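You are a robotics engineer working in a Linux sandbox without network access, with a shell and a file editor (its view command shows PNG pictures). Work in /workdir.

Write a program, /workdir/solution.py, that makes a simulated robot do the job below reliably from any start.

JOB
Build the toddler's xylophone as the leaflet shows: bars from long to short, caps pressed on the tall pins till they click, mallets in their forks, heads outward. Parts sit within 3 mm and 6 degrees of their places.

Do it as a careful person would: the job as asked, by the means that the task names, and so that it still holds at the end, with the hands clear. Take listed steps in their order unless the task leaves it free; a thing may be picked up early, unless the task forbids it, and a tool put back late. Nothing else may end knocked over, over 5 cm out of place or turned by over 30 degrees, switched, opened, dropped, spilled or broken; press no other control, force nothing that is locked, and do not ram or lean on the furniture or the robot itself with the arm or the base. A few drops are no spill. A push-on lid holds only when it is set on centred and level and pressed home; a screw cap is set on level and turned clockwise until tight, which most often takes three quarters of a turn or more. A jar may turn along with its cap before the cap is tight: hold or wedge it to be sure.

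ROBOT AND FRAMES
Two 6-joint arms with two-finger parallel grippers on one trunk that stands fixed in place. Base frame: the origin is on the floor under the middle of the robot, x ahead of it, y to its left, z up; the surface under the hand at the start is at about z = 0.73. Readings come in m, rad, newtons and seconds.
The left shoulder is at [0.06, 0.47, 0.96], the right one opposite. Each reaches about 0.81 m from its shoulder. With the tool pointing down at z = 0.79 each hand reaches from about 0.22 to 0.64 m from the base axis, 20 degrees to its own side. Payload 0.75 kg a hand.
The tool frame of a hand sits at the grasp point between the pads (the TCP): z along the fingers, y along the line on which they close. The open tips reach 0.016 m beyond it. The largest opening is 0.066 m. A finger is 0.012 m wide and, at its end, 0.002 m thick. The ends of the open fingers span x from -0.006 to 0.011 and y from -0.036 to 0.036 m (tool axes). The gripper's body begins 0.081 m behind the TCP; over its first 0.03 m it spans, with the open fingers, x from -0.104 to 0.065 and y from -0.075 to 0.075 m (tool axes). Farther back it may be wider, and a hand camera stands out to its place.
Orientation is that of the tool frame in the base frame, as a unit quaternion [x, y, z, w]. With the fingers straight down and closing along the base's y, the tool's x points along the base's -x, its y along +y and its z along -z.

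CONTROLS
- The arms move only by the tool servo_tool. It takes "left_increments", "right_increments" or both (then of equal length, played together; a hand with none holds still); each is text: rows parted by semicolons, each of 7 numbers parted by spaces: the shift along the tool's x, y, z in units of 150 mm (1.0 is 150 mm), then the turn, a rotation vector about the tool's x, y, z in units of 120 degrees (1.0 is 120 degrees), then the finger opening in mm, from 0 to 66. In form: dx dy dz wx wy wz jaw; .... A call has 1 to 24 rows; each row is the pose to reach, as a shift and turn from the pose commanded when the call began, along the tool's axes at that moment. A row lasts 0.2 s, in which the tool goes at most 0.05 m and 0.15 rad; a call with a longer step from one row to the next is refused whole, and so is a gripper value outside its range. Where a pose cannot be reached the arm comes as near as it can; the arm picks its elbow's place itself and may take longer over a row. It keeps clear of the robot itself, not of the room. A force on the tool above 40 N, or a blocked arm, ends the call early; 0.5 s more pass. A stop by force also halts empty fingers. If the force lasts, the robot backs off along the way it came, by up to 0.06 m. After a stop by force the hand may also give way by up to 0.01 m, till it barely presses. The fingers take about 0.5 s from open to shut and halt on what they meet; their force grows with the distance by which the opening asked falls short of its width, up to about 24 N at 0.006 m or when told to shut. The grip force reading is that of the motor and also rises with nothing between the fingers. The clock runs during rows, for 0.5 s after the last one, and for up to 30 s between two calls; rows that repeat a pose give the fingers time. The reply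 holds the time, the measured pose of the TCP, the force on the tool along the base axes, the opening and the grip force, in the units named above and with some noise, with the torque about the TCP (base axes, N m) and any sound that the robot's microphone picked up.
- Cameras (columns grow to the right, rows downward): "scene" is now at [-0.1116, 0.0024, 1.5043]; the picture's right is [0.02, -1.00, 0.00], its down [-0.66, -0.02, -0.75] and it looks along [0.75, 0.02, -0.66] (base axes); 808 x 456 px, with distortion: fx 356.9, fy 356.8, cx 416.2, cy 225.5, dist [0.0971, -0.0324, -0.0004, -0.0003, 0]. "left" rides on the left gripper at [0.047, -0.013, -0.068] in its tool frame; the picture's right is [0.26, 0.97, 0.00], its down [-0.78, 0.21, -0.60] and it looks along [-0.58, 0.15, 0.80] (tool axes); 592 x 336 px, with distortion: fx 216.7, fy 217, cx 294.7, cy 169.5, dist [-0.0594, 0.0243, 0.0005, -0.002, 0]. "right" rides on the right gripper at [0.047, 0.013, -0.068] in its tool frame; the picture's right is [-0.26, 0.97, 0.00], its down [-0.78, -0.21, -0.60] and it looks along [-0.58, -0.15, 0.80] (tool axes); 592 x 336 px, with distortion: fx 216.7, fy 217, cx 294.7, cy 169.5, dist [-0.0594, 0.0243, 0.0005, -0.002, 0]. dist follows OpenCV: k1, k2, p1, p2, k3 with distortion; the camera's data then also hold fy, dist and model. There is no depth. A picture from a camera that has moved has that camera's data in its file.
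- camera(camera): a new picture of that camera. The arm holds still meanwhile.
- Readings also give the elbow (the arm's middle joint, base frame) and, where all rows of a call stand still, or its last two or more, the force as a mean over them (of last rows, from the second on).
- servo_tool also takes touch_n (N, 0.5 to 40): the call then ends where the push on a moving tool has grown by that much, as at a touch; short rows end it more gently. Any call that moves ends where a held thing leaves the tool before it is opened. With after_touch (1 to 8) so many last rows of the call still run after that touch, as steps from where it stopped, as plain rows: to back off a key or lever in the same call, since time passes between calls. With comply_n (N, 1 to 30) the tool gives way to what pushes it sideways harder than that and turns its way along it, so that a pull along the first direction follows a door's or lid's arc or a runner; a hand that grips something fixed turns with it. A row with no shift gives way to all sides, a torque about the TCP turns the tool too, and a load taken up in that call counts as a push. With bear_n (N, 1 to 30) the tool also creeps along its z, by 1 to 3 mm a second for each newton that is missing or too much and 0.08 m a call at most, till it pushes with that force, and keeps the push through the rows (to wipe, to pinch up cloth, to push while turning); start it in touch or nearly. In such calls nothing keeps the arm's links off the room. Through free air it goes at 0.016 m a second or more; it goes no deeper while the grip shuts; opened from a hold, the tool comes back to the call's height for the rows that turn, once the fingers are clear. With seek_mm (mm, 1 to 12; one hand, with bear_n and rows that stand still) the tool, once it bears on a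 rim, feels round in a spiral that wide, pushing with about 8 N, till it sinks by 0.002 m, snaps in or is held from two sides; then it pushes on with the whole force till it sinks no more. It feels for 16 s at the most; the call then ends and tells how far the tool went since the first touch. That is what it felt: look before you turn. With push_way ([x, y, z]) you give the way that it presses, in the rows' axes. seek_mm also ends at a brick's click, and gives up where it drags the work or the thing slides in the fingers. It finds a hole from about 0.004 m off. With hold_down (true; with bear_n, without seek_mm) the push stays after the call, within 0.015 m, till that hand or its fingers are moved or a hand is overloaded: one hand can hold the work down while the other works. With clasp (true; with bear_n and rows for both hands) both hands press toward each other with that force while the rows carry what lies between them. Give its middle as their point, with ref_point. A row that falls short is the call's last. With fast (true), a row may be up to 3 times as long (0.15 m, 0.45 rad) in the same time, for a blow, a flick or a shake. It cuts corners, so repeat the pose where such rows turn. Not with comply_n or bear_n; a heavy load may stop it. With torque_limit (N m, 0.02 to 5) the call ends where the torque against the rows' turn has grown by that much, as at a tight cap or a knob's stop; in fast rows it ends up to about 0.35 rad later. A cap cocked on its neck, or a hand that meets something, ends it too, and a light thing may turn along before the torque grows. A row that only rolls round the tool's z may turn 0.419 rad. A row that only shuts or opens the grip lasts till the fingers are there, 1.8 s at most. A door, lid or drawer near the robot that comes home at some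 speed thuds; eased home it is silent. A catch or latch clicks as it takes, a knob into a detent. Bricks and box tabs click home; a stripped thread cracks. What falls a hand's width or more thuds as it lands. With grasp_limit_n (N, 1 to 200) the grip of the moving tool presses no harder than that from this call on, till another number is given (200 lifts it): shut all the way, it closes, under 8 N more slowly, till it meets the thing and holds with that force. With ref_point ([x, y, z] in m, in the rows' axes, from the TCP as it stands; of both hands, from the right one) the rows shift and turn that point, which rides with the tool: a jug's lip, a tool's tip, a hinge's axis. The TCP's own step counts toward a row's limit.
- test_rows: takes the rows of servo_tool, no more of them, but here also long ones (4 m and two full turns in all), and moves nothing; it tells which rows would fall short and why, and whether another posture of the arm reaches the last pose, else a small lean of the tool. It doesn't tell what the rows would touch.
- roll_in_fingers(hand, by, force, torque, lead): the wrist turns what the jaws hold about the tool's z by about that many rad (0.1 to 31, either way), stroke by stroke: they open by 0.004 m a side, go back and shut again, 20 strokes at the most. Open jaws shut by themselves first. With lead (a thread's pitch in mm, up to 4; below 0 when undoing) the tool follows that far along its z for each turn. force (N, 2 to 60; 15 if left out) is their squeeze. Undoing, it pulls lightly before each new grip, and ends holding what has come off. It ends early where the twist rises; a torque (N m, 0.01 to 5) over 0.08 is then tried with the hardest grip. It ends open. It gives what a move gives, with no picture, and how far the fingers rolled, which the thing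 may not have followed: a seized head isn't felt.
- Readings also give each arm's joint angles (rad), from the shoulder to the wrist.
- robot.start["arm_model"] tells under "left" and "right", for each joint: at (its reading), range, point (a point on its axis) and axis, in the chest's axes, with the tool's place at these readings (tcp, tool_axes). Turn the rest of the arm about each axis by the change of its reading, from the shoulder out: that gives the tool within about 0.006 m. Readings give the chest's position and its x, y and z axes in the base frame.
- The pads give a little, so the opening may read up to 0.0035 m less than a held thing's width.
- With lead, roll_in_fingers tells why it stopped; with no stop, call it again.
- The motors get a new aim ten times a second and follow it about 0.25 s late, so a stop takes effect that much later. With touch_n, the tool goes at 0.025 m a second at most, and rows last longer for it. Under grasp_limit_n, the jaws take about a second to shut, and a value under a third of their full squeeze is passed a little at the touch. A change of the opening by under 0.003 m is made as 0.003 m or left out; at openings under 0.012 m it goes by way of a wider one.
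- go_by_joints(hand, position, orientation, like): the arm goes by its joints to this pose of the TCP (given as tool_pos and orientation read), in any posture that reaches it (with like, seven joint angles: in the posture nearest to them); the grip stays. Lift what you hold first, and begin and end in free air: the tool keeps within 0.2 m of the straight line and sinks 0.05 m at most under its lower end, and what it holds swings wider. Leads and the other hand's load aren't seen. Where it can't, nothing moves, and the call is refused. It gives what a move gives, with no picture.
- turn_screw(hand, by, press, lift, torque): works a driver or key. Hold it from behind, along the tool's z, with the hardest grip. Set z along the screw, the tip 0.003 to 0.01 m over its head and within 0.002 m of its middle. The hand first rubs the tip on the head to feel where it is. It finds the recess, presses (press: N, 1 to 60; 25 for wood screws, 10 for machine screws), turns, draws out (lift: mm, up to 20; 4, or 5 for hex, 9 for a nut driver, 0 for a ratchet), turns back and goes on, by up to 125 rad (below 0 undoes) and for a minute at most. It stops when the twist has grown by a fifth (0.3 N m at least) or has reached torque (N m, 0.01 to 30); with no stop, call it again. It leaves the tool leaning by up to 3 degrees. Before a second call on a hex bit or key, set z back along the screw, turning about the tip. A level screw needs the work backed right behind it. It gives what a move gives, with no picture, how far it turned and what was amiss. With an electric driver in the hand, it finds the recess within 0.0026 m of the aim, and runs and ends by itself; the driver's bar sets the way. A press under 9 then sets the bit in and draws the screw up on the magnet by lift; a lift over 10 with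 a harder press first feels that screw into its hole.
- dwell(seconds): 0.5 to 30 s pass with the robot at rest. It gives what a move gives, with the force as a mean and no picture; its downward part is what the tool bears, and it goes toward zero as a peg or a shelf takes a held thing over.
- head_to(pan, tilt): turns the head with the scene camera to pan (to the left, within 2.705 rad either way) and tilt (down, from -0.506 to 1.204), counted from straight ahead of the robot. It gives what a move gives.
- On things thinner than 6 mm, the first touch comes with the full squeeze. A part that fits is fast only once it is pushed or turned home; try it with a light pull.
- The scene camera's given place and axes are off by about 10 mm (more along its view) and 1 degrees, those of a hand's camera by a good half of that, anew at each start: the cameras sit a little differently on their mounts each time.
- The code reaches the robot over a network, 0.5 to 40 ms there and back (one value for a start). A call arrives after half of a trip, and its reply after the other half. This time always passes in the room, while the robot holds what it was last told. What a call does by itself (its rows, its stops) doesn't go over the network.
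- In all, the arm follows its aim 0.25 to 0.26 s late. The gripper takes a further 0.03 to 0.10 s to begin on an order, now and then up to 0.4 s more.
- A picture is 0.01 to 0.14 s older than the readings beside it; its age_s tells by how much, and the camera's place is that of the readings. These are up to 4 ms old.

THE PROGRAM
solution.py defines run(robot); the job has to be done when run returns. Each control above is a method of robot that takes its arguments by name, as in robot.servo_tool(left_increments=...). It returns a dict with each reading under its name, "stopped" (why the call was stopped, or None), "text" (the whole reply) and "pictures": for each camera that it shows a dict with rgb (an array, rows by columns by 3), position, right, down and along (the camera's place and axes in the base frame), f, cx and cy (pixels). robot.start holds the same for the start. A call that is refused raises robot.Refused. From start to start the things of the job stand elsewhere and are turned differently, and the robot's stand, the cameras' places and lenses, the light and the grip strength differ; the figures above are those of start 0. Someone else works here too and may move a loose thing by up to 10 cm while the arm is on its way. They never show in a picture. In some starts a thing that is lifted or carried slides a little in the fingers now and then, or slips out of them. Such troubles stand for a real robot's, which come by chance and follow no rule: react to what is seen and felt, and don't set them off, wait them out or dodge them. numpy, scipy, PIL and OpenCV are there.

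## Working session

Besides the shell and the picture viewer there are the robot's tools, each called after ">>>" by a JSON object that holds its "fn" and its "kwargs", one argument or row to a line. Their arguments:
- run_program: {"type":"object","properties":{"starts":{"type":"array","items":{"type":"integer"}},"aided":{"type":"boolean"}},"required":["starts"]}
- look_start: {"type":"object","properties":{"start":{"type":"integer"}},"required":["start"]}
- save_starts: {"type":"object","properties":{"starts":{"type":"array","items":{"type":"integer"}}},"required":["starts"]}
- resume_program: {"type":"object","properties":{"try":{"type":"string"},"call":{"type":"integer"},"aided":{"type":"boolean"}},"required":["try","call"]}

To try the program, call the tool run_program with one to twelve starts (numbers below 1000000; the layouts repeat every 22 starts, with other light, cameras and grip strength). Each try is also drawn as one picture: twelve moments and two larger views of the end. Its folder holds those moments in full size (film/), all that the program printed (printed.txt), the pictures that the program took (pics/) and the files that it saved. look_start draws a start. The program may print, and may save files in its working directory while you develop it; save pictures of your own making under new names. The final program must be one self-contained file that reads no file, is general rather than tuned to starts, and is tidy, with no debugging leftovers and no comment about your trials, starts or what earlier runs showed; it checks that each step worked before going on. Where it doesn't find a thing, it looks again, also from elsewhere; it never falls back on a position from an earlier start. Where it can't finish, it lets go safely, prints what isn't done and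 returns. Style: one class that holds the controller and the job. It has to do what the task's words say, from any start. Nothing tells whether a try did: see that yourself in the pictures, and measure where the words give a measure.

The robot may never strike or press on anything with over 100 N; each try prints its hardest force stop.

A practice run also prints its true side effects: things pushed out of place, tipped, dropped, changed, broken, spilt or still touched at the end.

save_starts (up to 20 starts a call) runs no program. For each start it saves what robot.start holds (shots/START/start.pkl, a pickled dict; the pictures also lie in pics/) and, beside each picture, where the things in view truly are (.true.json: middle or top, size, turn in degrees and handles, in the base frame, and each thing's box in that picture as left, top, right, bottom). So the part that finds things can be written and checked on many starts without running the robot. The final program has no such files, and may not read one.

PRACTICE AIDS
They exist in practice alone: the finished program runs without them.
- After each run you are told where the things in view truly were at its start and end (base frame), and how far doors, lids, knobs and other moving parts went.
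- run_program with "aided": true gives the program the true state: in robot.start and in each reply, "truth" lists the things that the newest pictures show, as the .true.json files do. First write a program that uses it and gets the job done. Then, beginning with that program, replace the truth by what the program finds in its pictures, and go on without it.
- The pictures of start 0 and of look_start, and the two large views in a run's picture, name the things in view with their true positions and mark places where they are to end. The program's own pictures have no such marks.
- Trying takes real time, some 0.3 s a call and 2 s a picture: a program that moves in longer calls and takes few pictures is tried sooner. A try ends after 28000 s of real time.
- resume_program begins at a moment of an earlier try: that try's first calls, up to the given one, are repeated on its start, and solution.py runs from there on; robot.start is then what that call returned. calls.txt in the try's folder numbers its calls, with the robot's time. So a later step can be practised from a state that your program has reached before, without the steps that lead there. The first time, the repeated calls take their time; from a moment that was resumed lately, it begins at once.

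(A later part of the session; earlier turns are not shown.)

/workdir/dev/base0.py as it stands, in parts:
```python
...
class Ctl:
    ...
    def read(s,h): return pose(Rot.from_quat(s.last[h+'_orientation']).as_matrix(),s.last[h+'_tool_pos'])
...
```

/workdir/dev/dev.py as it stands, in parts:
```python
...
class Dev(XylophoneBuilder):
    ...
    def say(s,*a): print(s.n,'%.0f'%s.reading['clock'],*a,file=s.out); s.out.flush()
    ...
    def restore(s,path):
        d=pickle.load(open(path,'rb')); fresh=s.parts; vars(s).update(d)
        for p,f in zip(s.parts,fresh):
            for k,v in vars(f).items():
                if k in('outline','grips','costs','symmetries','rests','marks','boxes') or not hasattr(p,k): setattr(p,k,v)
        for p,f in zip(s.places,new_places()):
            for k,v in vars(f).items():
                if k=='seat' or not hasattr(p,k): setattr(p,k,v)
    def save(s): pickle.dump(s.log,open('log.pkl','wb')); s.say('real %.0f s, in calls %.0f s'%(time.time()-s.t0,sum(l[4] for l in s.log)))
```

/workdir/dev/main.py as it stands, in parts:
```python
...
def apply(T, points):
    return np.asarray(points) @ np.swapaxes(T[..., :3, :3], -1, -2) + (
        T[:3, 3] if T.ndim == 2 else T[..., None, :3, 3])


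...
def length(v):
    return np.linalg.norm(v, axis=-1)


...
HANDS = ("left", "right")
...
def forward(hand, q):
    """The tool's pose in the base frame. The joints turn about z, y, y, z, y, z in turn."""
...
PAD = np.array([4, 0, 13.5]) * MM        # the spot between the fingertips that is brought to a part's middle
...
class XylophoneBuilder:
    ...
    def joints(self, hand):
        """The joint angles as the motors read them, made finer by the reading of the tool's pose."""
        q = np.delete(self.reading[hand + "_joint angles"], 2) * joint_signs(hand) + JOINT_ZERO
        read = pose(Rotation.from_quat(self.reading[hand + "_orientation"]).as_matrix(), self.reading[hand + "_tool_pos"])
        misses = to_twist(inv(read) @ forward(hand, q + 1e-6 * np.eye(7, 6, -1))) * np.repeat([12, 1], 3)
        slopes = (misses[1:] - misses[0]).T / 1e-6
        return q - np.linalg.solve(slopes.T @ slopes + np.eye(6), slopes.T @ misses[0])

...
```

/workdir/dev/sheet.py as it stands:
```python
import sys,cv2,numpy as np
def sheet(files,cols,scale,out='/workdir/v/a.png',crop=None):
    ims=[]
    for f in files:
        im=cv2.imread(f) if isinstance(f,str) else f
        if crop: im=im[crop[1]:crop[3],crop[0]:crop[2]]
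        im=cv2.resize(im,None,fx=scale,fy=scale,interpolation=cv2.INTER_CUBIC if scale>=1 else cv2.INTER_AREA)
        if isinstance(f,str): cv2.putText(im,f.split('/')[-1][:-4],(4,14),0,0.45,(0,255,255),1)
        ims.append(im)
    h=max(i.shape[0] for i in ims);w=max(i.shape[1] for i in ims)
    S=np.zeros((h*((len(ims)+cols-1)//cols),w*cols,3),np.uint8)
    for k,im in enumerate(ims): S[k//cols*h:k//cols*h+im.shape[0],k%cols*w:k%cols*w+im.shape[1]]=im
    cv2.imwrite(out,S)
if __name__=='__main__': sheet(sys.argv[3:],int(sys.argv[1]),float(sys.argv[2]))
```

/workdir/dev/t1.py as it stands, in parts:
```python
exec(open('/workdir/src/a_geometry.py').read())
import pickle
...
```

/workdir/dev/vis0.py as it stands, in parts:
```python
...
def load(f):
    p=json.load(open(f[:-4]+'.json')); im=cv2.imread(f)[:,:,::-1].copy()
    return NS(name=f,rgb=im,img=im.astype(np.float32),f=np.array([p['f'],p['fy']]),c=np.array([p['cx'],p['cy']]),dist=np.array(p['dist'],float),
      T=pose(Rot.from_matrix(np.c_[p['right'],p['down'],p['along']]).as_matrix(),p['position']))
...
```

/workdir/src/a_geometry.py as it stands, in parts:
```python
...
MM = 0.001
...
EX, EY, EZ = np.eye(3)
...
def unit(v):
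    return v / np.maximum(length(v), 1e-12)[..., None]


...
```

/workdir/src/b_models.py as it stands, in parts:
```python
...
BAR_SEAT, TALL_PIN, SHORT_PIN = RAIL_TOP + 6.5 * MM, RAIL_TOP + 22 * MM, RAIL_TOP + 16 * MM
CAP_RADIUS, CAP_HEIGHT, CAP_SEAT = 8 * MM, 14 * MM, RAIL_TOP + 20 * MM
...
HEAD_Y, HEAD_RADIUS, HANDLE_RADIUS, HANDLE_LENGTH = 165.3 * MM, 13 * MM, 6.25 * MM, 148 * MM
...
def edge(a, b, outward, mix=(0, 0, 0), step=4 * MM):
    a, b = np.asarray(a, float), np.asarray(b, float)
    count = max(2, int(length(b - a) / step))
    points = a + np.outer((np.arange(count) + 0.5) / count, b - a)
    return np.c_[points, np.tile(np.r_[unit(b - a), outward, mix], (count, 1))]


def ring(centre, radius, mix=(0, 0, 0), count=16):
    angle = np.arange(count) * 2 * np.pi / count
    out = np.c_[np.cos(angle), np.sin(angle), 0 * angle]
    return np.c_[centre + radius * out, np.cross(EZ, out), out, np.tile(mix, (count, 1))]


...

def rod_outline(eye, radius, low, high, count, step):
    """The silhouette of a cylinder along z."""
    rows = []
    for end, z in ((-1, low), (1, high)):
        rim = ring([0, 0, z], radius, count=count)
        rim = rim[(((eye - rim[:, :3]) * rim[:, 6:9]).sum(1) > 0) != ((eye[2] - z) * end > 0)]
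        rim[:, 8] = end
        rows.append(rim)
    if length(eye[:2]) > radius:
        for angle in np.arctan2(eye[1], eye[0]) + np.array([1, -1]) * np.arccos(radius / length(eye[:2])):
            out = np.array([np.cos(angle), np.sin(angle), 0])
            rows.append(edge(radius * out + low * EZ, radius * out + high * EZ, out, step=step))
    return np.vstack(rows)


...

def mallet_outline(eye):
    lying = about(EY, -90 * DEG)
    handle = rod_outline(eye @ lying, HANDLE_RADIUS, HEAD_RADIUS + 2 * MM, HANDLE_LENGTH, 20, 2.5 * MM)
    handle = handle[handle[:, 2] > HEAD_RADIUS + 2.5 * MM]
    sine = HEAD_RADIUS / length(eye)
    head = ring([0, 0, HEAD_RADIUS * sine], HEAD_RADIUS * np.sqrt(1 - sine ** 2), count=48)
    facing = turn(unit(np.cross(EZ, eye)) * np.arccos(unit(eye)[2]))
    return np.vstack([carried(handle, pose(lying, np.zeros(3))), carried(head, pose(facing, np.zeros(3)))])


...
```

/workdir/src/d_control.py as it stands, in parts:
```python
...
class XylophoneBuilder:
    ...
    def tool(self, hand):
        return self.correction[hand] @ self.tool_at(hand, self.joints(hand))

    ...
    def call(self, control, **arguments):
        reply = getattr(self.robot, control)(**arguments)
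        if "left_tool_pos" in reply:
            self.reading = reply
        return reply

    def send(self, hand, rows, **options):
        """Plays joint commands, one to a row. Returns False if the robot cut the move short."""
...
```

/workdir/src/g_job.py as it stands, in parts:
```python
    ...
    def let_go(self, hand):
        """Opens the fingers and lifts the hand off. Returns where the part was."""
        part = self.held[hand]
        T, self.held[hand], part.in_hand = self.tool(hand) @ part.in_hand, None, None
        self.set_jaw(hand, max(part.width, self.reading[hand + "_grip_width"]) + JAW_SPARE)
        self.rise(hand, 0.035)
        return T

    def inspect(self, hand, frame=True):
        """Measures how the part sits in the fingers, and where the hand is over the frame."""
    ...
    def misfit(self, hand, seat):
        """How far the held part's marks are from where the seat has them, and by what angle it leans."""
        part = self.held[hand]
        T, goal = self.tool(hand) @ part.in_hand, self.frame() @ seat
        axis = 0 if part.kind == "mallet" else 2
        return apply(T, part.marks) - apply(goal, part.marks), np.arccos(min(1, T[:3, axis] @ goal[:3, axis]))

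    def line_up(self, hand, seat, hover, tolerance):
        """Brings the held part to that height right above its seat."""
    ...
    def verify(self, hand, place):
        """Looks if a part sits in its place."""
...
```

View /workdir/v/a.png

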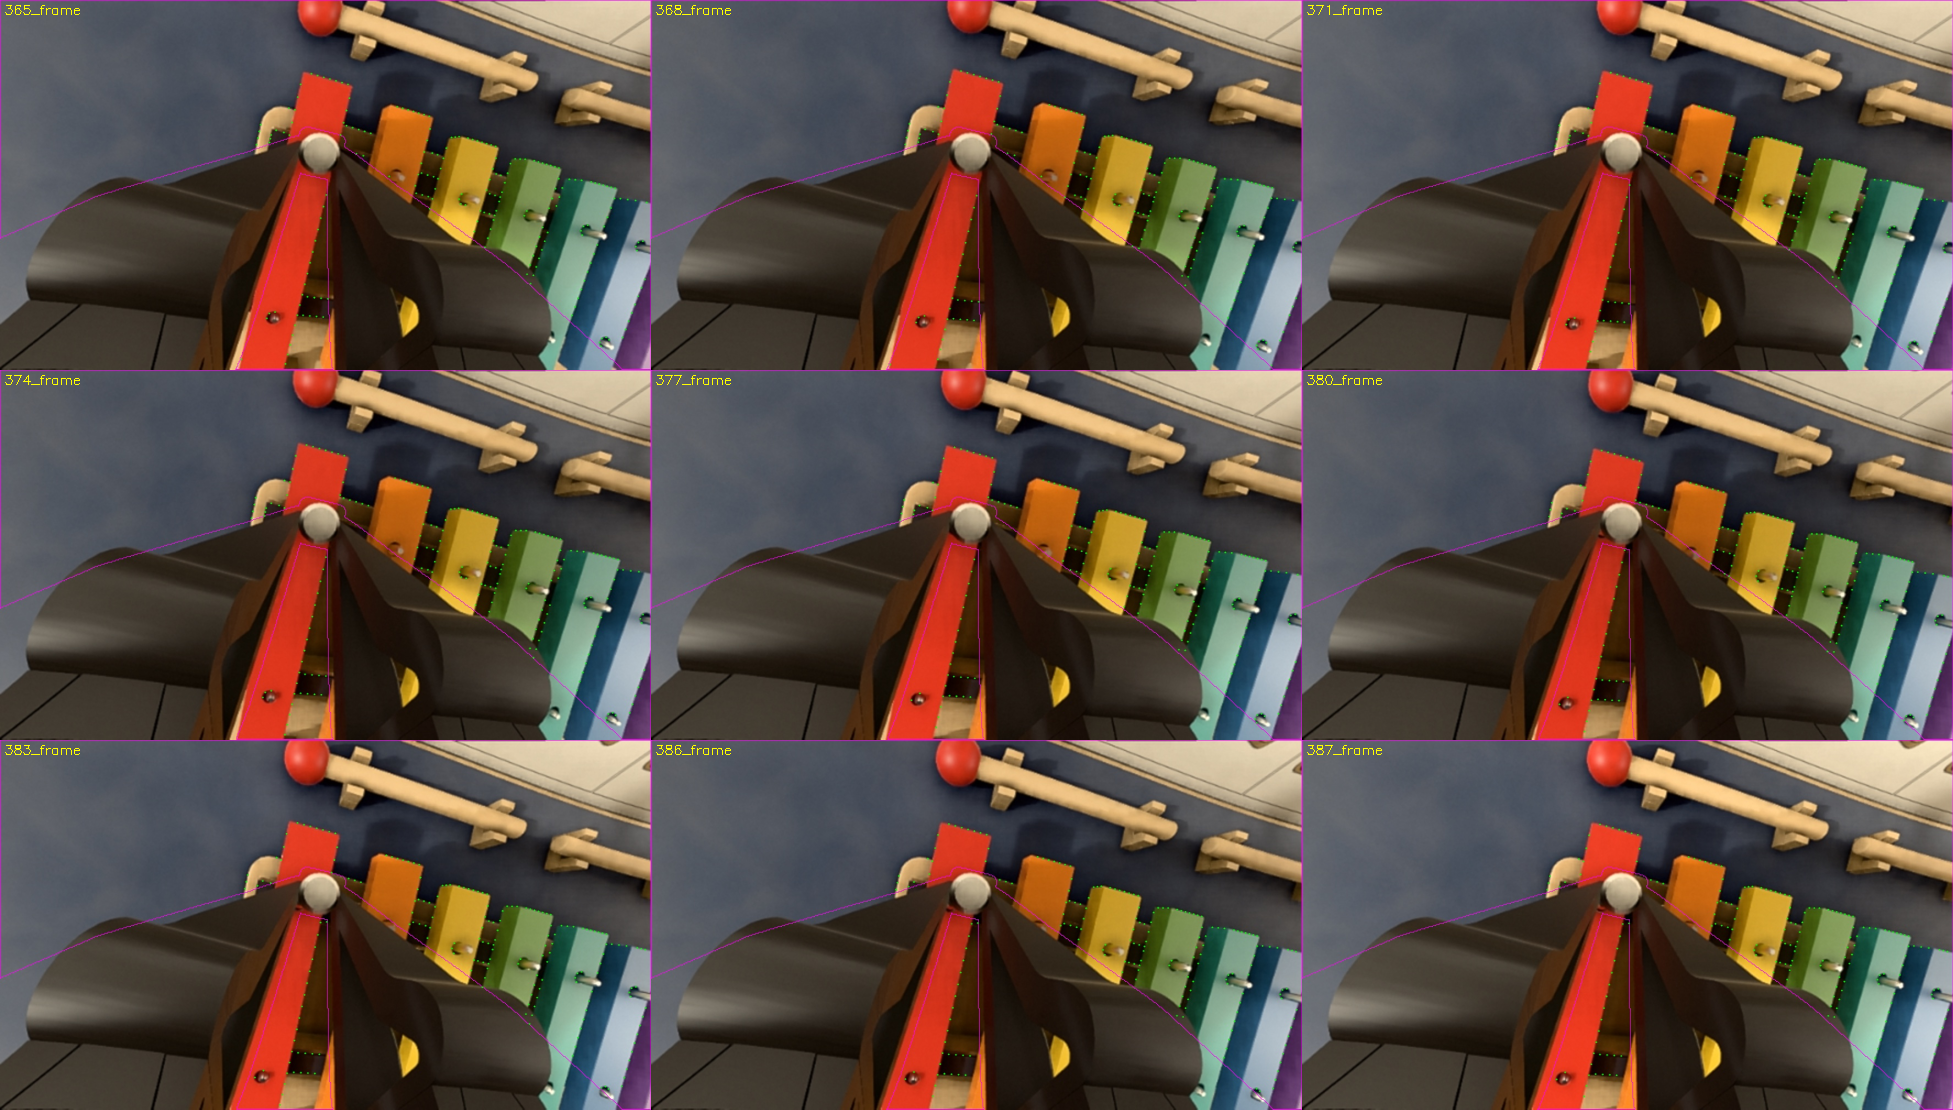

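```bash
cd /workdir; ls runs/014_start0/pics | tail -12 | tr '\n' ' '; ls runs/015_start0/pics | tail -3; python3 - <<'E'
import cv2,glob,sys,numpy as np
sys.path.insert(0,'dev'); from sheet import sheet
F=sorted(glob.glob('runs/014_start0/pics/*left.png'))[-4:]+sorted(glob.glob('runs/015_start0/pics/*left.png'))[-2:]
print(F)
sheet([cv2.imread(f)[50:190,220:380] for f in F],3,4)
E
```

```text
385_right.json 385_right.png 390_right.json 390_right.png 394_left.json 394_left.png 397_left.json 397_left.png 404_left.json 404_left.png 408_left.json 408_left.png 436_left.png
439_left.json
439_left.png
['runs/014_start0/pics/394_left.png', 'runs/014_start0/pics/397_left.png', 'runs/014_start0/pics/404_left.png', 'runs/014_start0/pics/408_left.png', 'runs/015_start0/pics/436_left.png', 'runs/015_start0/pics/439_left.png']
```

View /workdir/v/a.png

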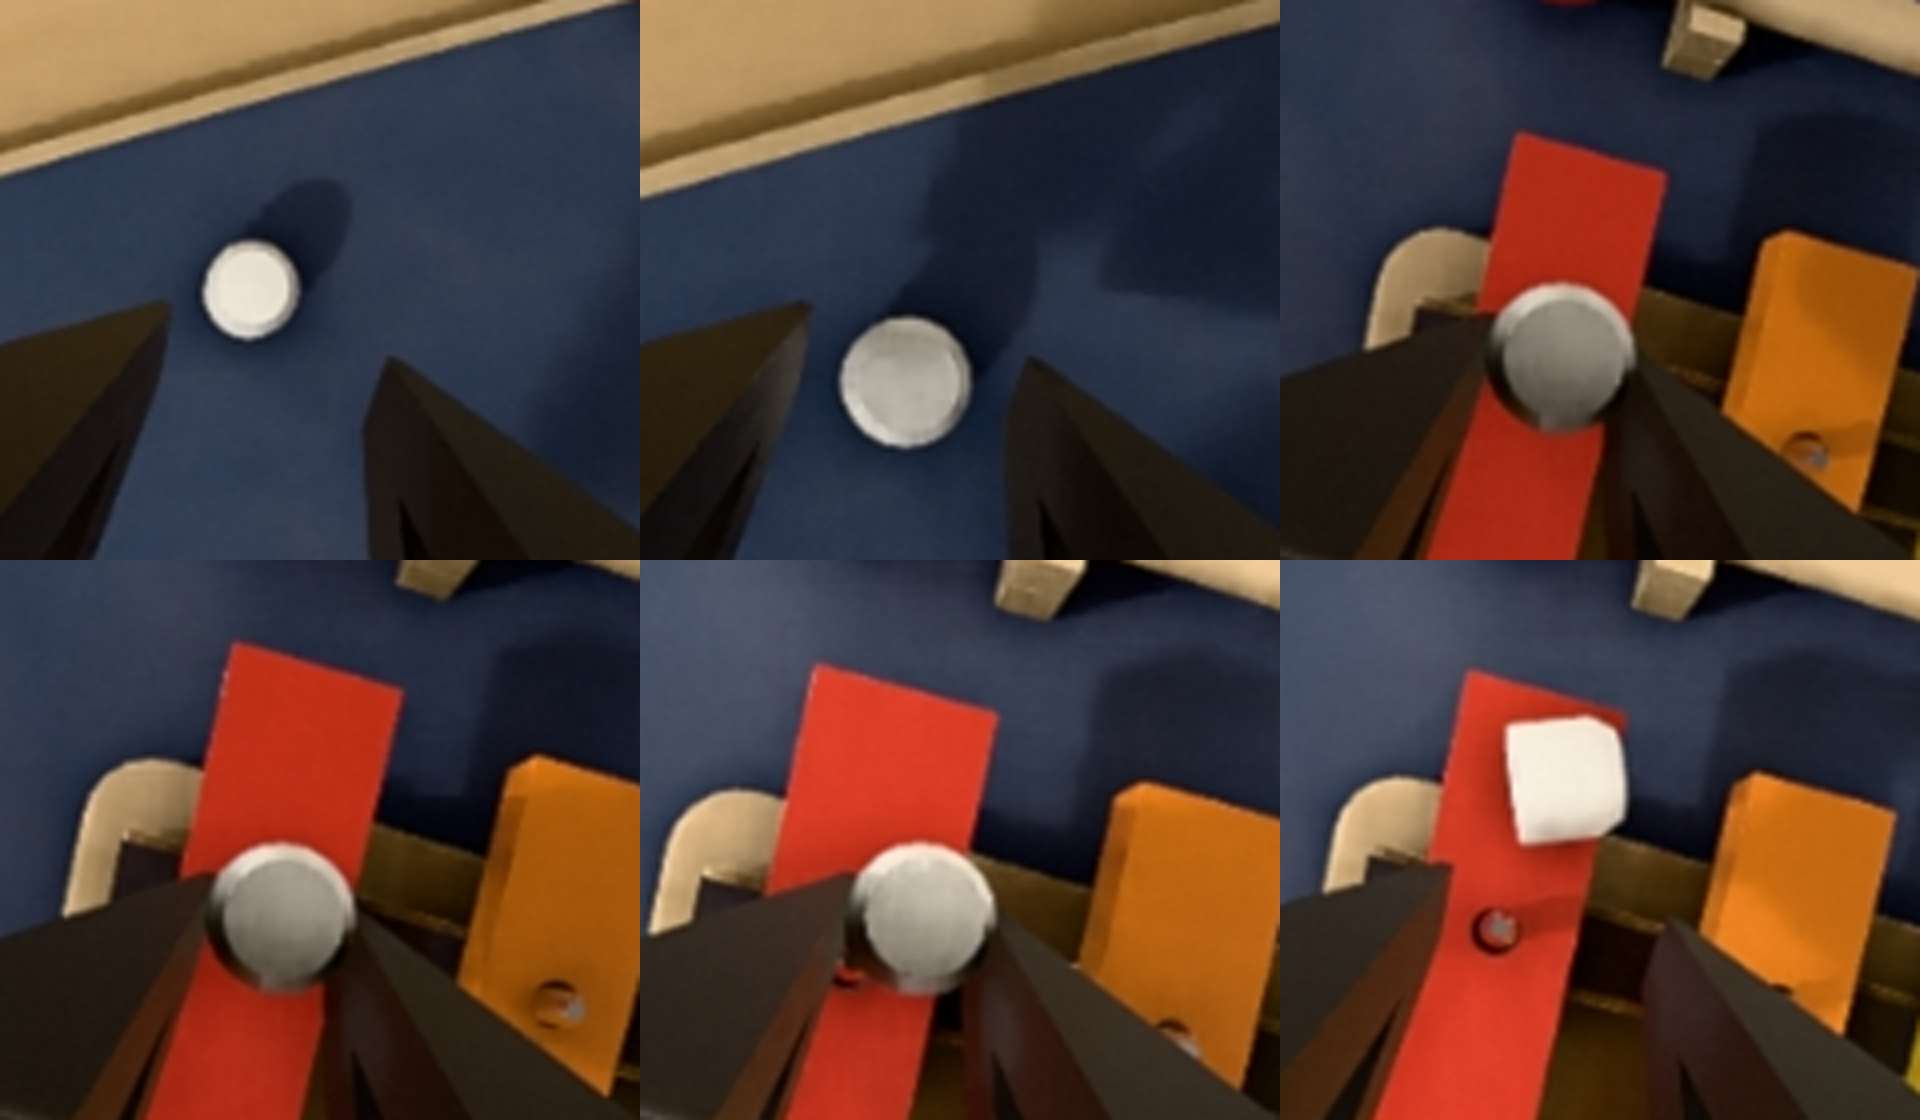

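```bash
cd /workdir; cat > dev/t21.py <<'E'
import sys,pickle; sys.path.insert(0,'dev')
from main import *
np.set_printoptions(linewidth=200,suppress=True,precision=1)
class S(XylophoneBuilder):
    def __init__(s): pass
s=S()
for run in sys.argv[1:]:
  log=pickle.load(open(run+'/log.pkl','rb')); prev={}
  for n,((c,k,r,before,t),(_,_,_,cmd,_)) in enumerate(zip(log,log[1:])):
    if 'left_tool_pos' not in r: continue
    s.reading=r
    for h in HANDS:
        q=s.joints(h)
        if c=='servo_tool' and h+'_increments' in k and h in prev:
            d=(forward(h,cmd[h])-forward(h,before[h]))[:3,3]*1000; rows=k[h+'_increments'].count(';')+1
            if length(d[:2])<2 and d[2]<-0.5 and rows!=9 or length(d)==0:
                a=(apply(forward(h,q),PAD)-apply(forward(h,prev[h]),PAD))*1000
                print(n+1,h[0],rows,'dz %.1f'%d[2],'err',a-d,'dcmd',(cmd[h]-before[h])*1000,'lead',(before[h]-prev[h])*1000,'>',(cmd[h]-q)*1000)
        prev[h]=q
E
python3 dev/t21.py runs/014_start0 | cut -c1-200 | head -60
```

```text
18 l 1 dz 0.0 err [-0.1  0.  -0. ] dcmd [0. 0. 0. 0. 0. 0.] lead [ -2.9 -28.2  -1.4   0.3   0.5  20.6] > [ -2.5 -28.1  -1.6  -0.6   0.1  19.9]
36 r 1 dz 0.0 err [-0.4 -0.3 -0.4] dcmd [0. 0. 0. 0. 0. 0.] lead [  4.3 -24.7  -1.2  -9.1  -3.3  -4.2] > [  4.5 -23.9  -3.9  -6.5  -1.9  -0.9]
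47 r 6 dz -14.9 err [-1.6 -0.7 -1.4] dcmd [  0.   31.7  -1.7  -8.5 -29.5  10. ] lead [-6.2 -5.7 -7.   4.   0.8  0.6] > [-5.6 -7.  -8.4  1.5 -3.   1.5]
48 r 1 dz 0.0 err [ 0.2 -0.  -0.5] dcmd [0. 0. 0. 0. 0. 0.] lead [-5.6 -7.  -8.4  1.5 -3.   1.5] > [-5.4 -8.8 -6.6  1.1 -3.5  0.9]
53 r 7 dz -9.0 err [-1.  -2.6  1.1] dcmd [  0.   18.2  -2.8   0.  -15.4  -0.2] lead [-7.4 -6.8 -6.1  3.   3.  -2.6] > [-4.9 -5.3 -8.7 -0.9 -7.6 -2.4]
54 r 1 dz -1.0 err [ 0. -0.  1.] dcmd [ 0.   2.  -0.4  0.  -1.7 -0. ] lead [-4.9 -5.3 -8.7 -0.9 -7.6 -2.4] > [-4.8 -3.5 -8.7 -1.1 -9.6 -1.4]
55 r 1 dz -1.0 err [0.1 0.  1. ] dcmd [ 0.   2.  -0.4  0.  -1.6 -0. ] lead [-4.8 -3.5 -8.7 -1.1 -9.6 -1.4] > [ -4.8  -1.4  -9.3  -0.6 -10.7  -1.6]
56 r 1 dz 0.0 err [-1.6  1.  -0.8] dcmd [0. 0. 0. 0. 0. 0.] lead [ -4.8  -1.4  -9.3  -0.6 -10.7  -1.6] > [-6.9 -3.5 -7.9 -4.7 -9.9 -1.9]
66 l 5 dz -11.9 err [-0.3  0.1  2.8] dcmd [  0.   25.5  -5.3 -11.8 -15.9  17.1] lead [ -4.8 -16.3  -8.2  -9.3  -5.5   9.8] > [ -3.9  -9.2 -11.8 -11.8  -5.7  11.1]
67 l 2 dz -2.8 err [-0.2 -0.2 -1.1] dcmd [ 0.   6.  -1.4 -2.8 -3.6  4. ] lead [ -3.9  -9.2 -11.8 -11.8  -5.7  11.1] > [ -3.8 -11.1 -13.3  -7.1  -1.1   6.3]
68 l 1 dz 0.0 err [-0.4 -0.4 -0. ] dcmd [0. 0. 0. 0. 0. 0.] lead [ -3.8 -11.1 -13.3  -7.1  -1.1   6.3] > [ -3.8 -11.7 -13.6  -2.1  -0.2  -1.1]
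84 l 11 dz -15.5 err [-1.3  0.  -1.2] dcmd [  0.   27.2   4.4  16.  -28.  -21.7] lead [ -4.  -12.8   1.7   1.3  -5.1   1.3] > [ -3.2 -14.4   2.6   7.4  -8.7  -6.6]
86 l 5 dz -10.5 err [0.4 0.5 1.4] dcmd [ -0.   19.3   1.3  11.  -18.1 -14.6] lead [ -3.2 -14.4   2.6   7.4  -8.7  -6.6] > [ -3.6 -10.4  -2.3   0.8  -4.3  -0.4]
87 l 1 dz -1.3 err [-0.2  0.2  0.6] dcmd [ 0.   2.4  0.1  1.4 -2.2 -1.9] lead [ -3.6 -10.4  -2.3   0.8  -4.3  -0.4] > [-3.4 -9.  -2.7  1.1 -6.4 -1.5]
88 l 1 dz 0.0 err [-0.5 -2.2 -0.5] dcmd [0. 0. 0. 0. 0. 0.] lead [-3.4 -9.  -2.7  1.1 -6.4 -1.5] > [-3.2 -9.2 -3.7  9.7  3.5 -5.2]
96 l 6 dz -13.8 err [-2.   0.4 -0.1] dcmd [  0.   29.4  -4.5  22.5 -21.5 -25.7] lead [ -4.9 -12.8  -3.2  -9.7   3.8  14.7] > [-4.5 -8.9 -9.7 -4.2  3.9  8.2]
97 l 1 dz 0.0 err [-0.9 -0.2 -0.5] dcmd [0. 0. 0. 0. 0. 0.] lead [-4.5 -8.9 -9.7 -4.2  3.9  8.2] > [ -4.7  -8.4 -10.2   6.5   2.5  -3.2]
104 l 11 dz -16.5 err [-0.5 -0.4 -0.6] dcmd [  0.   27.3   4.7  12.6 -28.4 -19.5] lead [-5.6 -9.6 -4.7  2.8 -5.7 -1.4] > [-4.4 -9.6 -7.3  0.1 -1.7  0.4]
106 l 5 dz -10.7 err [-0.2  0.4  1. ] dcmd [ -0.   18.9   0.8   8.4 -17.3 -12.6] lead [-4.4 -9.6 -7.3  0.1 -1.7  0.4] > [-3.9 -7.9 -7.4 -0.7 -5.2  2.4]
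107 l 1 dz -1.0 err [ 0.4 -0.5  1. ] dcmd [ 0.   1.8  0.   0.8 -1.6 -1.2] lead [-3.9 -7.9 -7.4 -0.7 -5.2  2.4] > [-3.8 -6.5 -7.6 -2.6 -3.   4.4]
108 l 1 dz -1.0 err [0.1 0.  1. ] dcmd [ 0.   1.8  0.   0.8 -1.6 -1.2] lead [-3.8 -6.5 -7.6 -2.6 -3.   4.4] > [-3.9 -4.8 -7.4 -1.8 -4.5  3.2]
109 l 1 dz 0.0 err [-0.7  1.2 -5.1] dcmd [0. 0. 0. 0. 0. 0.] lead [-3.9 -4.8 -7.4 -1.8 -4.5  3.2] > [ -4.2 -13.5  -6.4  -1.9  -5.1   2.8]
119 l 6 dz -14.4 err [-1.3 -0.4 -0.1] dcmd [  0.   26.1   0.1   0.3 -26.2  -1.3] lead [ -7.7 -14.3   7.    3.   -4.8  -9.1] > [ -6.2 -10.   -2.1   2.1   0.   -6.7]
120 l 1 dz 0.0 err [-0.2 -0.1 -0.5] dcmd [0. 0. 0. 0. 0. 0.] lead [ -6.2 -10.   -2.1   2.1   0.   -6.7] > [ -5.8 -10.7  -2.4   1.9   0.4  -6.4]
125 l 7 dz -9.3 err [-0.8  1.4  2.1] dcmd [ -0.   18.9  -1.4  -2.8 -17.    4.8] lead [-4.5 -8.9 -2.1 -1.2  2.8  4.5] > [-4.4 -3.7 -4.2 -1.9 -5.9  6.9]
126 l 2 dz -2.1 err [ 0.2 -0.5  2. ] dcmd [ 0.   4.3 -0.4 -0.6 -3.8  1.1] lead [-4.4 -3.7 -4.2 -1.9 -5.9  6.9] > [-4.4  0.3 -4.8 -1.8 -6.5  7.7]
127 l 2 dz -2.0 err [ 0.3 -0.7  2. ] dcmd [ 0.   4.  -0.4 -0.6 -3.6  1. ] lead [-4.4  0.3 -4.8 -1.8 -6.5  7.7] > [-4.3  4.  -4.5 -2.1 -7.2  8.6]
128 l 1 dz 0.0 err [-0.5  0.7 -2.8] dcmd [0. 0. 0. 0. 0. 0.] lead [-4.3  4.  -4.5 -2.1 -7.2  8.6] > [-4.8 -1.7 -4.1  0.1 -5.8  6. ]
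135 l 6 dz -13.8 err [-0.5  0.4  0.9] dcmd [  0.   31.4  -7.2 -12.4 -17.1  21.1] lead [ -5.8 -10.8 -12.2  -3.4  -2.1   5. ] > [ -5.2  -7.2 -16.1  -3.3  -0.5   4.8]
136 l 1 dz 0.0 err [-0.4 -0.4  0.1] dcmd [0. 0. 0. 0. 0. 0.] lead [ -5.2  -7.2 -16.1  -3.3  -0.5   4.8] > [ -5.   -7.7 -15.7  -0.7  -1.   -0.9]
149 l 4 dz -8.1 err [-0.   0.2  0.5] dcmd [  0.   14.3  -0.7   6.2 -11.2  -9.9] lead [ -4.5 -13.9  -5.1   6.7  -5.2  -4.8] > [ -4.3 -13.2  -5.3   6.1  -5.9  -5.8]
150 l 1 dz 0.0 err [ 0.1 -0.7  0. ] dcmd [0. 0. 0. 0. 0. 0.] lead [ -4.3 -13.2  -5.3   6.1  -5.9  -5.8] > [ -4.2 -13.4  -5.4   6.   -2.5  -4.3]
160 r 6 dz -14.7 err [-1.9 -0.7 -1.9] dcmd [  0.   31.9  -1.6  -7.3 -29.9   8.5] lead [ -8.2 -10.3   1.8  -2.8  -4.3  -0.1] > [ -7.7 -10.7  -4.5  -1.2  -0.8   2.3]
161 r 1 dz 0.0 err [ 0.2 -0.5 -0.1] dcmd [0. 0. 0. 0. 0. 0.] lead [ -7.7 -10.7  -4.5  -1.2  -0.8   2.3] > [ -7.7 -11.   -4.7   4.7   0.5  -4.6]
168 r 1 dz 0.0 err [-0.1 -0.2 -0.4] dcmd [0. 0. 0. 0. 0. 0.] lead [  9.  -17.2   1.2  -6.4   0.1   9.8] > [  7.8 -17.7   1.5  -1.4   0.    4.4]
181 r 7 dz -16.2 err [ 0.7 -0.  -0.3] dcmd [ -0.   47.  -12.2  33.9  -8.7 -47.8] lead [ -7.2  -1.6 -16.1   7.3   2.4  -6.4] > [ -5.4  -4.3 -13.    8.5   0.8  -6.2]
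182 r 1 dz 0.0 err [ 0.3  0.4 -0.2] dcmd [0. 0. 0. 0. 0. 0.] lead [ -5.4  -4.3 -13.    8.5   0.8  -6.2] > [ -5.2  -5.9 -11.9   5.    0.3  -6.2]
201 r 1 dz -0.9 err [-0.  -0.1  0.3] dcmd [ 0.   1.8 -0.3 -1.  -0.9  1.6] lead [ -5.3  -9.3 -10.7   0.8  -0.4  -0.9] > [ -5.2  -8.4 -11.1  -0.4  -0.6   1.4]
203 r 5 dz -10.8 err [-0.8 -0.   1.3] dcmd [  0.   21.8  -4.5 -12.5 -10.5  18.6] lead [ -5.2  -8.4 -11.1  -0.4  -0.6   1.4] > [ -6.3  -4.2 -15.2  -0.4  -0.9  -0.4]
204 r 1 dz -1.2 err [ 0.2 -0.  -0.3] dcmd [ 0.   2.6 -0.6 -1.4 -1.2  2.1] lead [ -6.3  -4.2 -15.2  -0.4  -0.9  -0.4] > [ -6.5  -6.6 -11.4  -0.4  -4.1   0.8]
205 r 1 dz 0.0 err [-0.3  1.  -1.1] dcmd [0. 0. 0. 0. 0. 0.] lead [ -6.5  -6.6 -11.4  -0.4  -4.1   0.8] > [ -6.1  -7.5 -11.8  -4.2   2.7   1.3]
213 r 6 dz -13.9 err [-0.4 -0.7  0.9] dcmd [  0.   29.6  -2.6 -15.1 -25.5  17.5] lead [ -5.8 -10.3  -3.4   0.6  -5.3  -1.7] > [-5.6 -7.  -7.4  4.9 -4.4 -4.9]
214 r 1 dz -0.9 err [-0.1 -0.1  0.7] dcmd [ 0.   1.9 -0.2 -1.  -1.6  1.2] lead [-5.6 -7.  -7.4  4.9 -4.4 -4.9] > [-5.4 -5.2 -7.8  3.1 -5.8 -3.5]
215 r 1 dz 0.0 err [ 0.4  0.2 -0.3] dcmd [0. 0. 0. 0. 0. 0.] lead [-5.4 -5.2 -7.8  3.1 -5.8 -3.5] > [ -4.5  -5.  -11.3   3.5   3.3  -3. ]
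223 r 11 dz -15.4 err [ 0.4 -1.2  1.1] dcmd [ -0.   22.2   8.8  -6.3 -29.   12.6] lead [ -5.  -11.9  -7.9  -7.2  -1.4   3.8] > [ -3.4  -8.1 -12.   -6.4  -0.1   3.8]
224 r 1 dz -1.1 err [-0.1 -0.4  0.1] dcmd [ 0.   1.7  0.5 -0.5 -2.   0.9] lead [ -3.4  -8.1 -12.   -6.4  -0.1   3.8] > [ -2.9  -7.6 -12.3  -7.4  -1.5   4.8]
226 r 5 dz -10.7 err [0.5 0.3 0.6] dcmd [ -0.   16.7   3.4  -4.4 -18.8   8.4] lead [ -2.9  -7.6 -12.3  -7.4  -1.5   4.8] > [ -3.5 -11.4  -3.4  -5.6  -7.1   7.6]
227 r 1 dz 0.0 err [-0.  -0.1 -2.1] dcmd [0. 0. 0. 0. 0. 0.] lead [ -3.5 -11.4  -3.4  -5.6  -7.1   7.6] > [ -3.3 -15.7  -1.7  -5.9  -5.8   4.9]
238 l 7 dz -16.0 err [-1.2  0.3 -1.4] dcmd [  0.   32.4  -1.6  -2.  -30.1   6.7] lead [ 0.  -8.3  5.2 -4.2 -6.7 13.6] > [ 0.8 -7.8 -1.2 -5.3 -1.  14.2]
239 l 1 dz 0.0 err [-0.3 -0.1 -0.6] dcmd [0. 0. 0. 0. 0. 0.] lead [ 0.8 -7.8 -1.2 -5.3 -1.  14.2] > [ 0.6 -8.9 -1.7 -3.8 -0.1 13.6]
244 l 6 dz -7.8 err [-0.9  0.9  1.6] dcmd [  0.   15.6  -2.2   0.2 -13.4  -1. ] lead [ -4.9 -17.8  13.9   5.7  -7.2  -6.3] > [ -4.  -13.8  11.    6.1 -12.1  -3.5]
245 l 2 dz -1.6 err [0.1 0.  1.6] dcmd [ 0.   3.3 -0.5  0.  -2.7 -0.2] lead [ -4.  -13.8  11.    6.1 -12.1  -3.5] > [ -4.  -10.6  10.6   5.8 -14.8  -3.6]
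246 l 2 dz -1.6 err [ 0.  -0.1  1.6] dcmd [ 0.   3.3 -0.5  0.  -2.7 -0.2] lead [ -4.  -10.6  10.6   5.8 -14.8  -3.6] > [ -3.6  -7.7  10.6   5.1 -17.8  -3.6]
247 l 1 dz 0.0 err [ 0.1  0.3 -2.2] dcmd [0. 0. 0. 0. 0. 0.] lead [ -3.6  -7.7  10.6   5.1 -17.8  -3.6] > [ -3.3 -13.   12.5   3.3 -16.6  -1.8]
255 r 6 dz -15.0 err [-0.  -1.4  0.5] dcmd [  0.   32.9  -6.   23.6 -21.  -29. ] lead [ -2.8 -10.7 -14.1  -1.7  -6.    3.6] > [ -0.8  -7.9 -18.   -3.1  -8.3   7.2]
256 r 1 dz 0.0 err [1.2 0.8 0.3] dcmd [0. 0. 0. 0. 0. 0.] lead [ -0.8  -7.9 -18.   -3.1  -8.3   7.2] > [ -0.5  -7.9 -17.9  -5.7  -2.1  10. ]
267 r 10 dz -14.6 err [-0.1 -0.1  0.2] dcmd [  0.   24.3   5.8 -12.  -27.1  17.9] lead [-6.  -9.4 -7.8 -2.5  1.5  3.9] > [-6.1 -9.9 -5.7 -3.6 -1.1  6.4]
269 r 5 dz -11.3 err [ 0.3 -0.3  1.1] dcmd [ -0.   19.8   2.6  -9.5 -19.9  13.8] lead [-6.1 -9.9 -5.7 -3.6 -1.1  6.4] > [-5.7 -8.9 -3.8 -3.4 -4.   7.8]
270 r 1 dz -1.1 err [0.1 0.1 0.9] dcmd [ 0.   1.9  0.2 -0.9 -1.9  1.3] lead [-5.7 -8.9 -3.8 -3.4 -4.   7.8] > [-5.8 -7.4 -4.  -3.4 -4.4  8.1]
271 r 1 dz -0.9 err [0.1 0.  0.6] dcmd [ 0.   1.6  0.1 -0.7 -1.5  1.1] lead [-5.8 -7.4 -4.  -3.4 -4.4  8.1] > [-5.5 -6.3 -3.8 -4.6 -5.   9.1]
```

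```bash
cd /workdir; cat > dev/sub.py <<'E'
def sub(f,a,b,n=1):
    f={'A':'src/a_geometry.py','B':'src/b_models.py','C':'src/c_vision.py','D':'src/d_control.py','E':'src/e_survey.py','F':'src/f_plan.py','G':'src/g_job.py','H':'src/h_run.py'}.get(f,f)
    f='/workdir/'+f; s=open(f).read(); assert s.count(a)>=1,(f,a); assert n==0 or s.count(a)==1,('many',f,a); open(f,'w').write(s.replace(a,b))
def between(f,a,b,new):
    f={'A':'src/a_geometry.py','B':'src/b_models.py','C':'src/c_vision.py','D':'src/d_control.py','E':'src/e_survey.py','F':'src/f_plan.py','G':'src/g_job.py','H':'src/h_run.py'}.get(f,f)
    f='/workdir/'+f; s=open(f).read(); i=s.index(a); j=s.index(b,i+1) if b else len(s); open(f,'w').write(s[:i]+new+s[j:])
E
python3 - <<'E'
import sys; sys.path.insert(0,'dev'); from sub import *
between('B','def rod_outline','def mallet_outline','''def turned_outline(eye, profile, count, step):
    """The silhouette of a convex thing that is round about z. The profile gives radii and heights, upward."""
    radii, heights = np.transpose(profile)
    faces = np.vstack([[0, -1], np.c_[np.diff(heights), -np.diff(radii)], [0, 1]])
    rows = []
    for k, (radius, z) in enumerate(profile):
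        rim = ring([0, 0, z], radius, count=count)
        outs = [unit(rim[:, 6:9] * sideways + EZ * upward) for sideways, upward in faces[k:k + 2]]
        rim[:, 6:9] = unit(outs[0] + outs[1])
        rows.append(rim[np.not_equal(*[((eye - rim[:, :3]) * out).sum(1) > 0 for out in outs])])
    if length(eye[:2]) > radii[0]:
        for angle in np.arctan2(eye[1], eye[0]) + np.array([1, -1]) * np.arccos(radii[0] / length(eye[:2])):
            out = np.array([np.cos(angle), np.sin(angle), 0])
            rows.append(edge(radii[0] * out + heights[0] * EZ, radii[0] * out + heights[1] * EZ, out, step=step))
    return np.vstack(rows)


def cap_outline(eye):
    """A cap's hole is at its -z end; the other end is bevelled."""
    half = CAP_HEIGHT / 2
    return turned_outline(eye, ((CAP_RADIUS, -half), (CAP_RADIUS, half - 3 * MM), (0.8 * CAP_RADIUS, half)), 48, 2 * MM)


''')
sub('B','rod_outline(eye @ lying, HANDLE_RADIUS, HEAD_RADIUS + 2 * MM, HANDLE_LENGTH, 20, 2.5 * MM)','turned_outline(eye @ lying, ((HANDLE_RADIUS, HEAD_RADIUS + 2 * MM), (HANDLE_RADIUS, HANDLE_LENGTH)), 20, 2.5 * MM)')
E
cat > dev/x7.py <<'E'
def run(robot):
    s=Dev(robot)
    try:
        s.restore('/workdir/runs/014_start0/cap_362.pkl'); h='left'; part=s.held[h]; seat=s.places[8].seat
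        def st(tag):
            r=s.reading; s.say(tag,'miss',s.misfit(h,seat)[0][0]*1000,'F',np.array(r[h+'_contact_force']),np.array(r[h+'_torque'])*10,'lead',(s.command[h]-s.joints(h))*1000,r.get('heard'))
        s.inspect(h); s.inspect(h); st('start')
        s.line_up(h,seat,TALL_PIN-CAP_SEAT+CAP_HEIGHT/2+2*MM,0.6*MM); st('lined')
        way=(s.tool(h)[:3,:3].T@-EZ).tolist()
        s.send(h,[s.command[h]]*2,bear_n=20,seek_mm=3,push_way=way); s.say(s.reading['text']); st('pressed'); s.inspect(h); st('  seen')
        s.call('dwell',seconds=1); st('dwell')
        s.jaw[h]=25*MM; s.send(h,[s.command[h]]); st('open')
        s.command[h]=s.joints(h)
        s.let_go(h); part.seat=seat; s.places[8].part=part; s.verify(h,s.places[8])
    finally: s.save()
E
dev/mk.sh dev/dev.py dev/x7.py
```

```text
1623 solution.py
```

>>> {"fn": "resume_program", "kwargs": {
  "try": "014_start0",
  "call": 362
}}

```text
start 0: the program ran to its end; ended at 651 s after 19 calls; force stops 0; side effects: none; picture: runs/016_start0/film.png
truly, at the start (base frame, m): xylophone frame middle [0.521, -0.035, 0.766], turned -90.0 degrees; red tone bar middle [0.595, -0.326, 0.744], turned -88.0 degrees; orange tone bar middle [0.595, 0.2, 0.744], turned -93.0 degrees; yellow tone bar middle [0.575, 0.417, 0.744], turned 69.0 degrees; green tone bar middle [0.595, -0.382, 0.744], turned -91.0 degrees; teal tone bar middle [0.595, -0.27, 0.744], turned -88.0 degrees; blue tone bar middle [0.485, 0.322, 0.744], turned -69.0 degrees; purple tone bar middle [0.611, -0.467, 0.744], turned 119.0 degrees; pink tone bar middle [0.697, 0.343, 0.744], turned -98.0 degrees; xylophone mallet middle [0.676, 0.062, 0.755], turned 90.0 degrees; xylophone mallet middle [0.675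, -0.133, 0.755], turned -90.0 degrees; pin cap middle [0.683, 0.271, 0.746], turned 70.0 degrees; pin cap middle [0.391, -0.404, 0.746], turned -65.0 degrees; pin cap middle [0.395, 0.183, 0.746], turned 4.0 degrees; pin cap middle [0.37, -0.296, 0.737], turned -21.0 degrees; pin cap middle [0.396, 0.224, 0.746], turned -126.0 degrees
truly, at the end (base frame, m): xylophone frame middle [0.52, -0.034, 0.766], turned -89.0 degrees; red tone bar middle [0.548, 0.121, 0.778], turned -89.0 degrees; orange tone bar middle [0.549, 0.076, 0.778], turned -89.0 degrees; yellow tone bar middle [0.548, 0.032, 0.778], turned -90.0 degrees; green tone bar middle [0.549, -0.012, 0.778], turned -89.0 degrees; teal tone bar middle [0.55, -0.056, 0.778], turned -89.0 degrees; blue tone bar middle [0.551, -0.099, 0.778], turned 91.0 degrees; purple tone bar middle [0.551, -0.144, 0.778], turned 90.0 degrees; pink tone bar middle [0.55, -0.188, 0.778], turned 91.0 degrees; xylophone mallet middle [0.676, 0.062, 0.755], turned 90.0 degrees; xylophone mallet middle [0.676, -0.133, 0.755], turned -90.0 degrees; pin cap middle [0.585, 0.13, 0.792], turned -133.0 degrees; pin cap middle [0.391, -0.404, 0.746], turned -65.0 degrees; pin cap middle [0.395, 0.183, 0.746], turned 4.0 degrees; pin cap middle [0.37, -0.296, 0.737], turned -21.0 degrees; pin cap middle [0.396, 0.224, 0.746], turned -126.0 degrees
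```

```bash
cd /workdir; cat runs/016_start0/o.txt | cut -c1-330 | grep -v "^right_\|^chest\|^head"; python3 dev/sheet.py 3 0.55 $(ls runs/016_start0/d/*frame.jpg | tail -3) $(ls runs/016_start0/d/*held.jpg | tail -3)
```

```text
363 611   held d [ 1.4  0.  -2.5] [-0.  -0.3 -0. ] 1.00 30
363 611   frame 363 0.96 202 [515.  -36.1   0.1] corr [ 0.   0.1 -0.2] sd [0.1 0.1 0.1]
364 611   held d [ 0.1 -0.  -0.1] [-0.  0. -0.] 1.00 30
364 611   frame 364 0.96 203 [515.  -36.1   0.1] corr [-0.   0.  -0.3] sd [0.1 0.1 0.1]
364 611 start miss [-0.5  0.1 15.4] F [0.  0.7 0.5] [ 0.1  0.5 -0.2] lead [ -1.9 -18.7  10.9   4.4 -17.1   2.2] None
366 614   held d [-0.   0.   0.1] [-0.  0. -0.] 1.00 30
366 614   frame 366 0.96 214 [515.  -36.    0.1] corr [-0.1 -0.1  0. ] sd [0.1 0.1 0.1]
370 621   held d [ 0.1 -0.  -0.2] [-0.1  0.2 -0. ] 1.00 30
370 621   frame 370 0.95 194 [515.  -36.1   0.1] corr [-0.   0.1 -0.2] sd [0.1 0.1 0.1]
370 621   lined [-0.2  0.7 12.4] 0.6
374 628   held d [-0.   0.   0.1] [-0.  -0.1 -0. ] 1.00 30
374 628   frame 374 0.95 194 [515.1 -36.1   0.1] corr [-0.   0.  -0.2] sd [0.1 0.1 0.1]
374 628   lined [-0.2 -0.7 11.1] 0.2
374 628 lined miss [-0.2 -0.7 11.1] F [ 0.1 -0.3  0.6] [ 0.3  0.5 -0.5] lead [ -2.8 -23.6  22.7  11.1 -19.2  -6.4] None
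375 646 KEY the left tool went since the first touch [-0.002, 0.0029, -0.0005]
375 646 clock: 646.0
left_tool_pos: [0.5784, 0.1101, 0.8037]
left_orientation: [0.956, -0.056, 0.287, -0.005]
left_contact_force: [-13.0, 0.6, 11.6]
left_mean force: [-1.92, -0.54, 8.52]
left_torque: [-0.02, -0.06, -0.03]
left_grip_width: 0.015
left_gripper_force: 24.2
left_joint angles: [0.716, 0.895, 0.0, 1.124, -0.548, 0.723, -2.201]
left_elbow: [0.265, 0.292, 1.101]
left joints allow a turn about the tool's z of: [0.873, -5.236]
the left tool went since the first touch: [-0.002, 0.0029, -0.0005]
375 646 pressed miss [-1.4  2.2 -0.7] F [-13.    0.6  11.6] [-0.2 -0.6 -0.3] lead [-13.   -8.7 -57.1  -3.9  81.3 -21. ] None
376 646   held d [ 0.2 -0.1 -0.6] [0.2 1.8 0.1] 1.00 30
376 646   frame 376 0.91 190 [514.6 -35.5   0.2] corr [ 1.2 -1.2  0.4] sd [0.1 0.1 0.1]
376 646   seen miss [0.8 0.2 0.6] F [-13.    0.6  11.6] [-0.2 -0.6 -0.3] lead [-13.   -8.7 -57.1  -3.9  81.3 -21. ] None
377 648 dwell miss [0.9 0.1 0.6] F [-12.    1.4  11.8] [ 0.  -0.7 -0.4] lead [-13.1  -9.6 -55.2  -2.7  80.1 -21.7] None
378 649 open miss [ 5.4  4.9 -0.8] F [-4.7 -1.2  6.6] [-1.  -0.5 -0.3] lead [-24.1 -15.  -50.   -0.6  82.7 -20.3] None
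381 651   frame 381 0.88 184 [514.3 -35.1   0.3] corr [ 1.  -1.3 -0.8] sd [0.1 0.1 0.1]
381 651   verify cap [ 0.6 -1.5  0.1] 0.30 6
381 651 real 97 s, in calls 96 s
```

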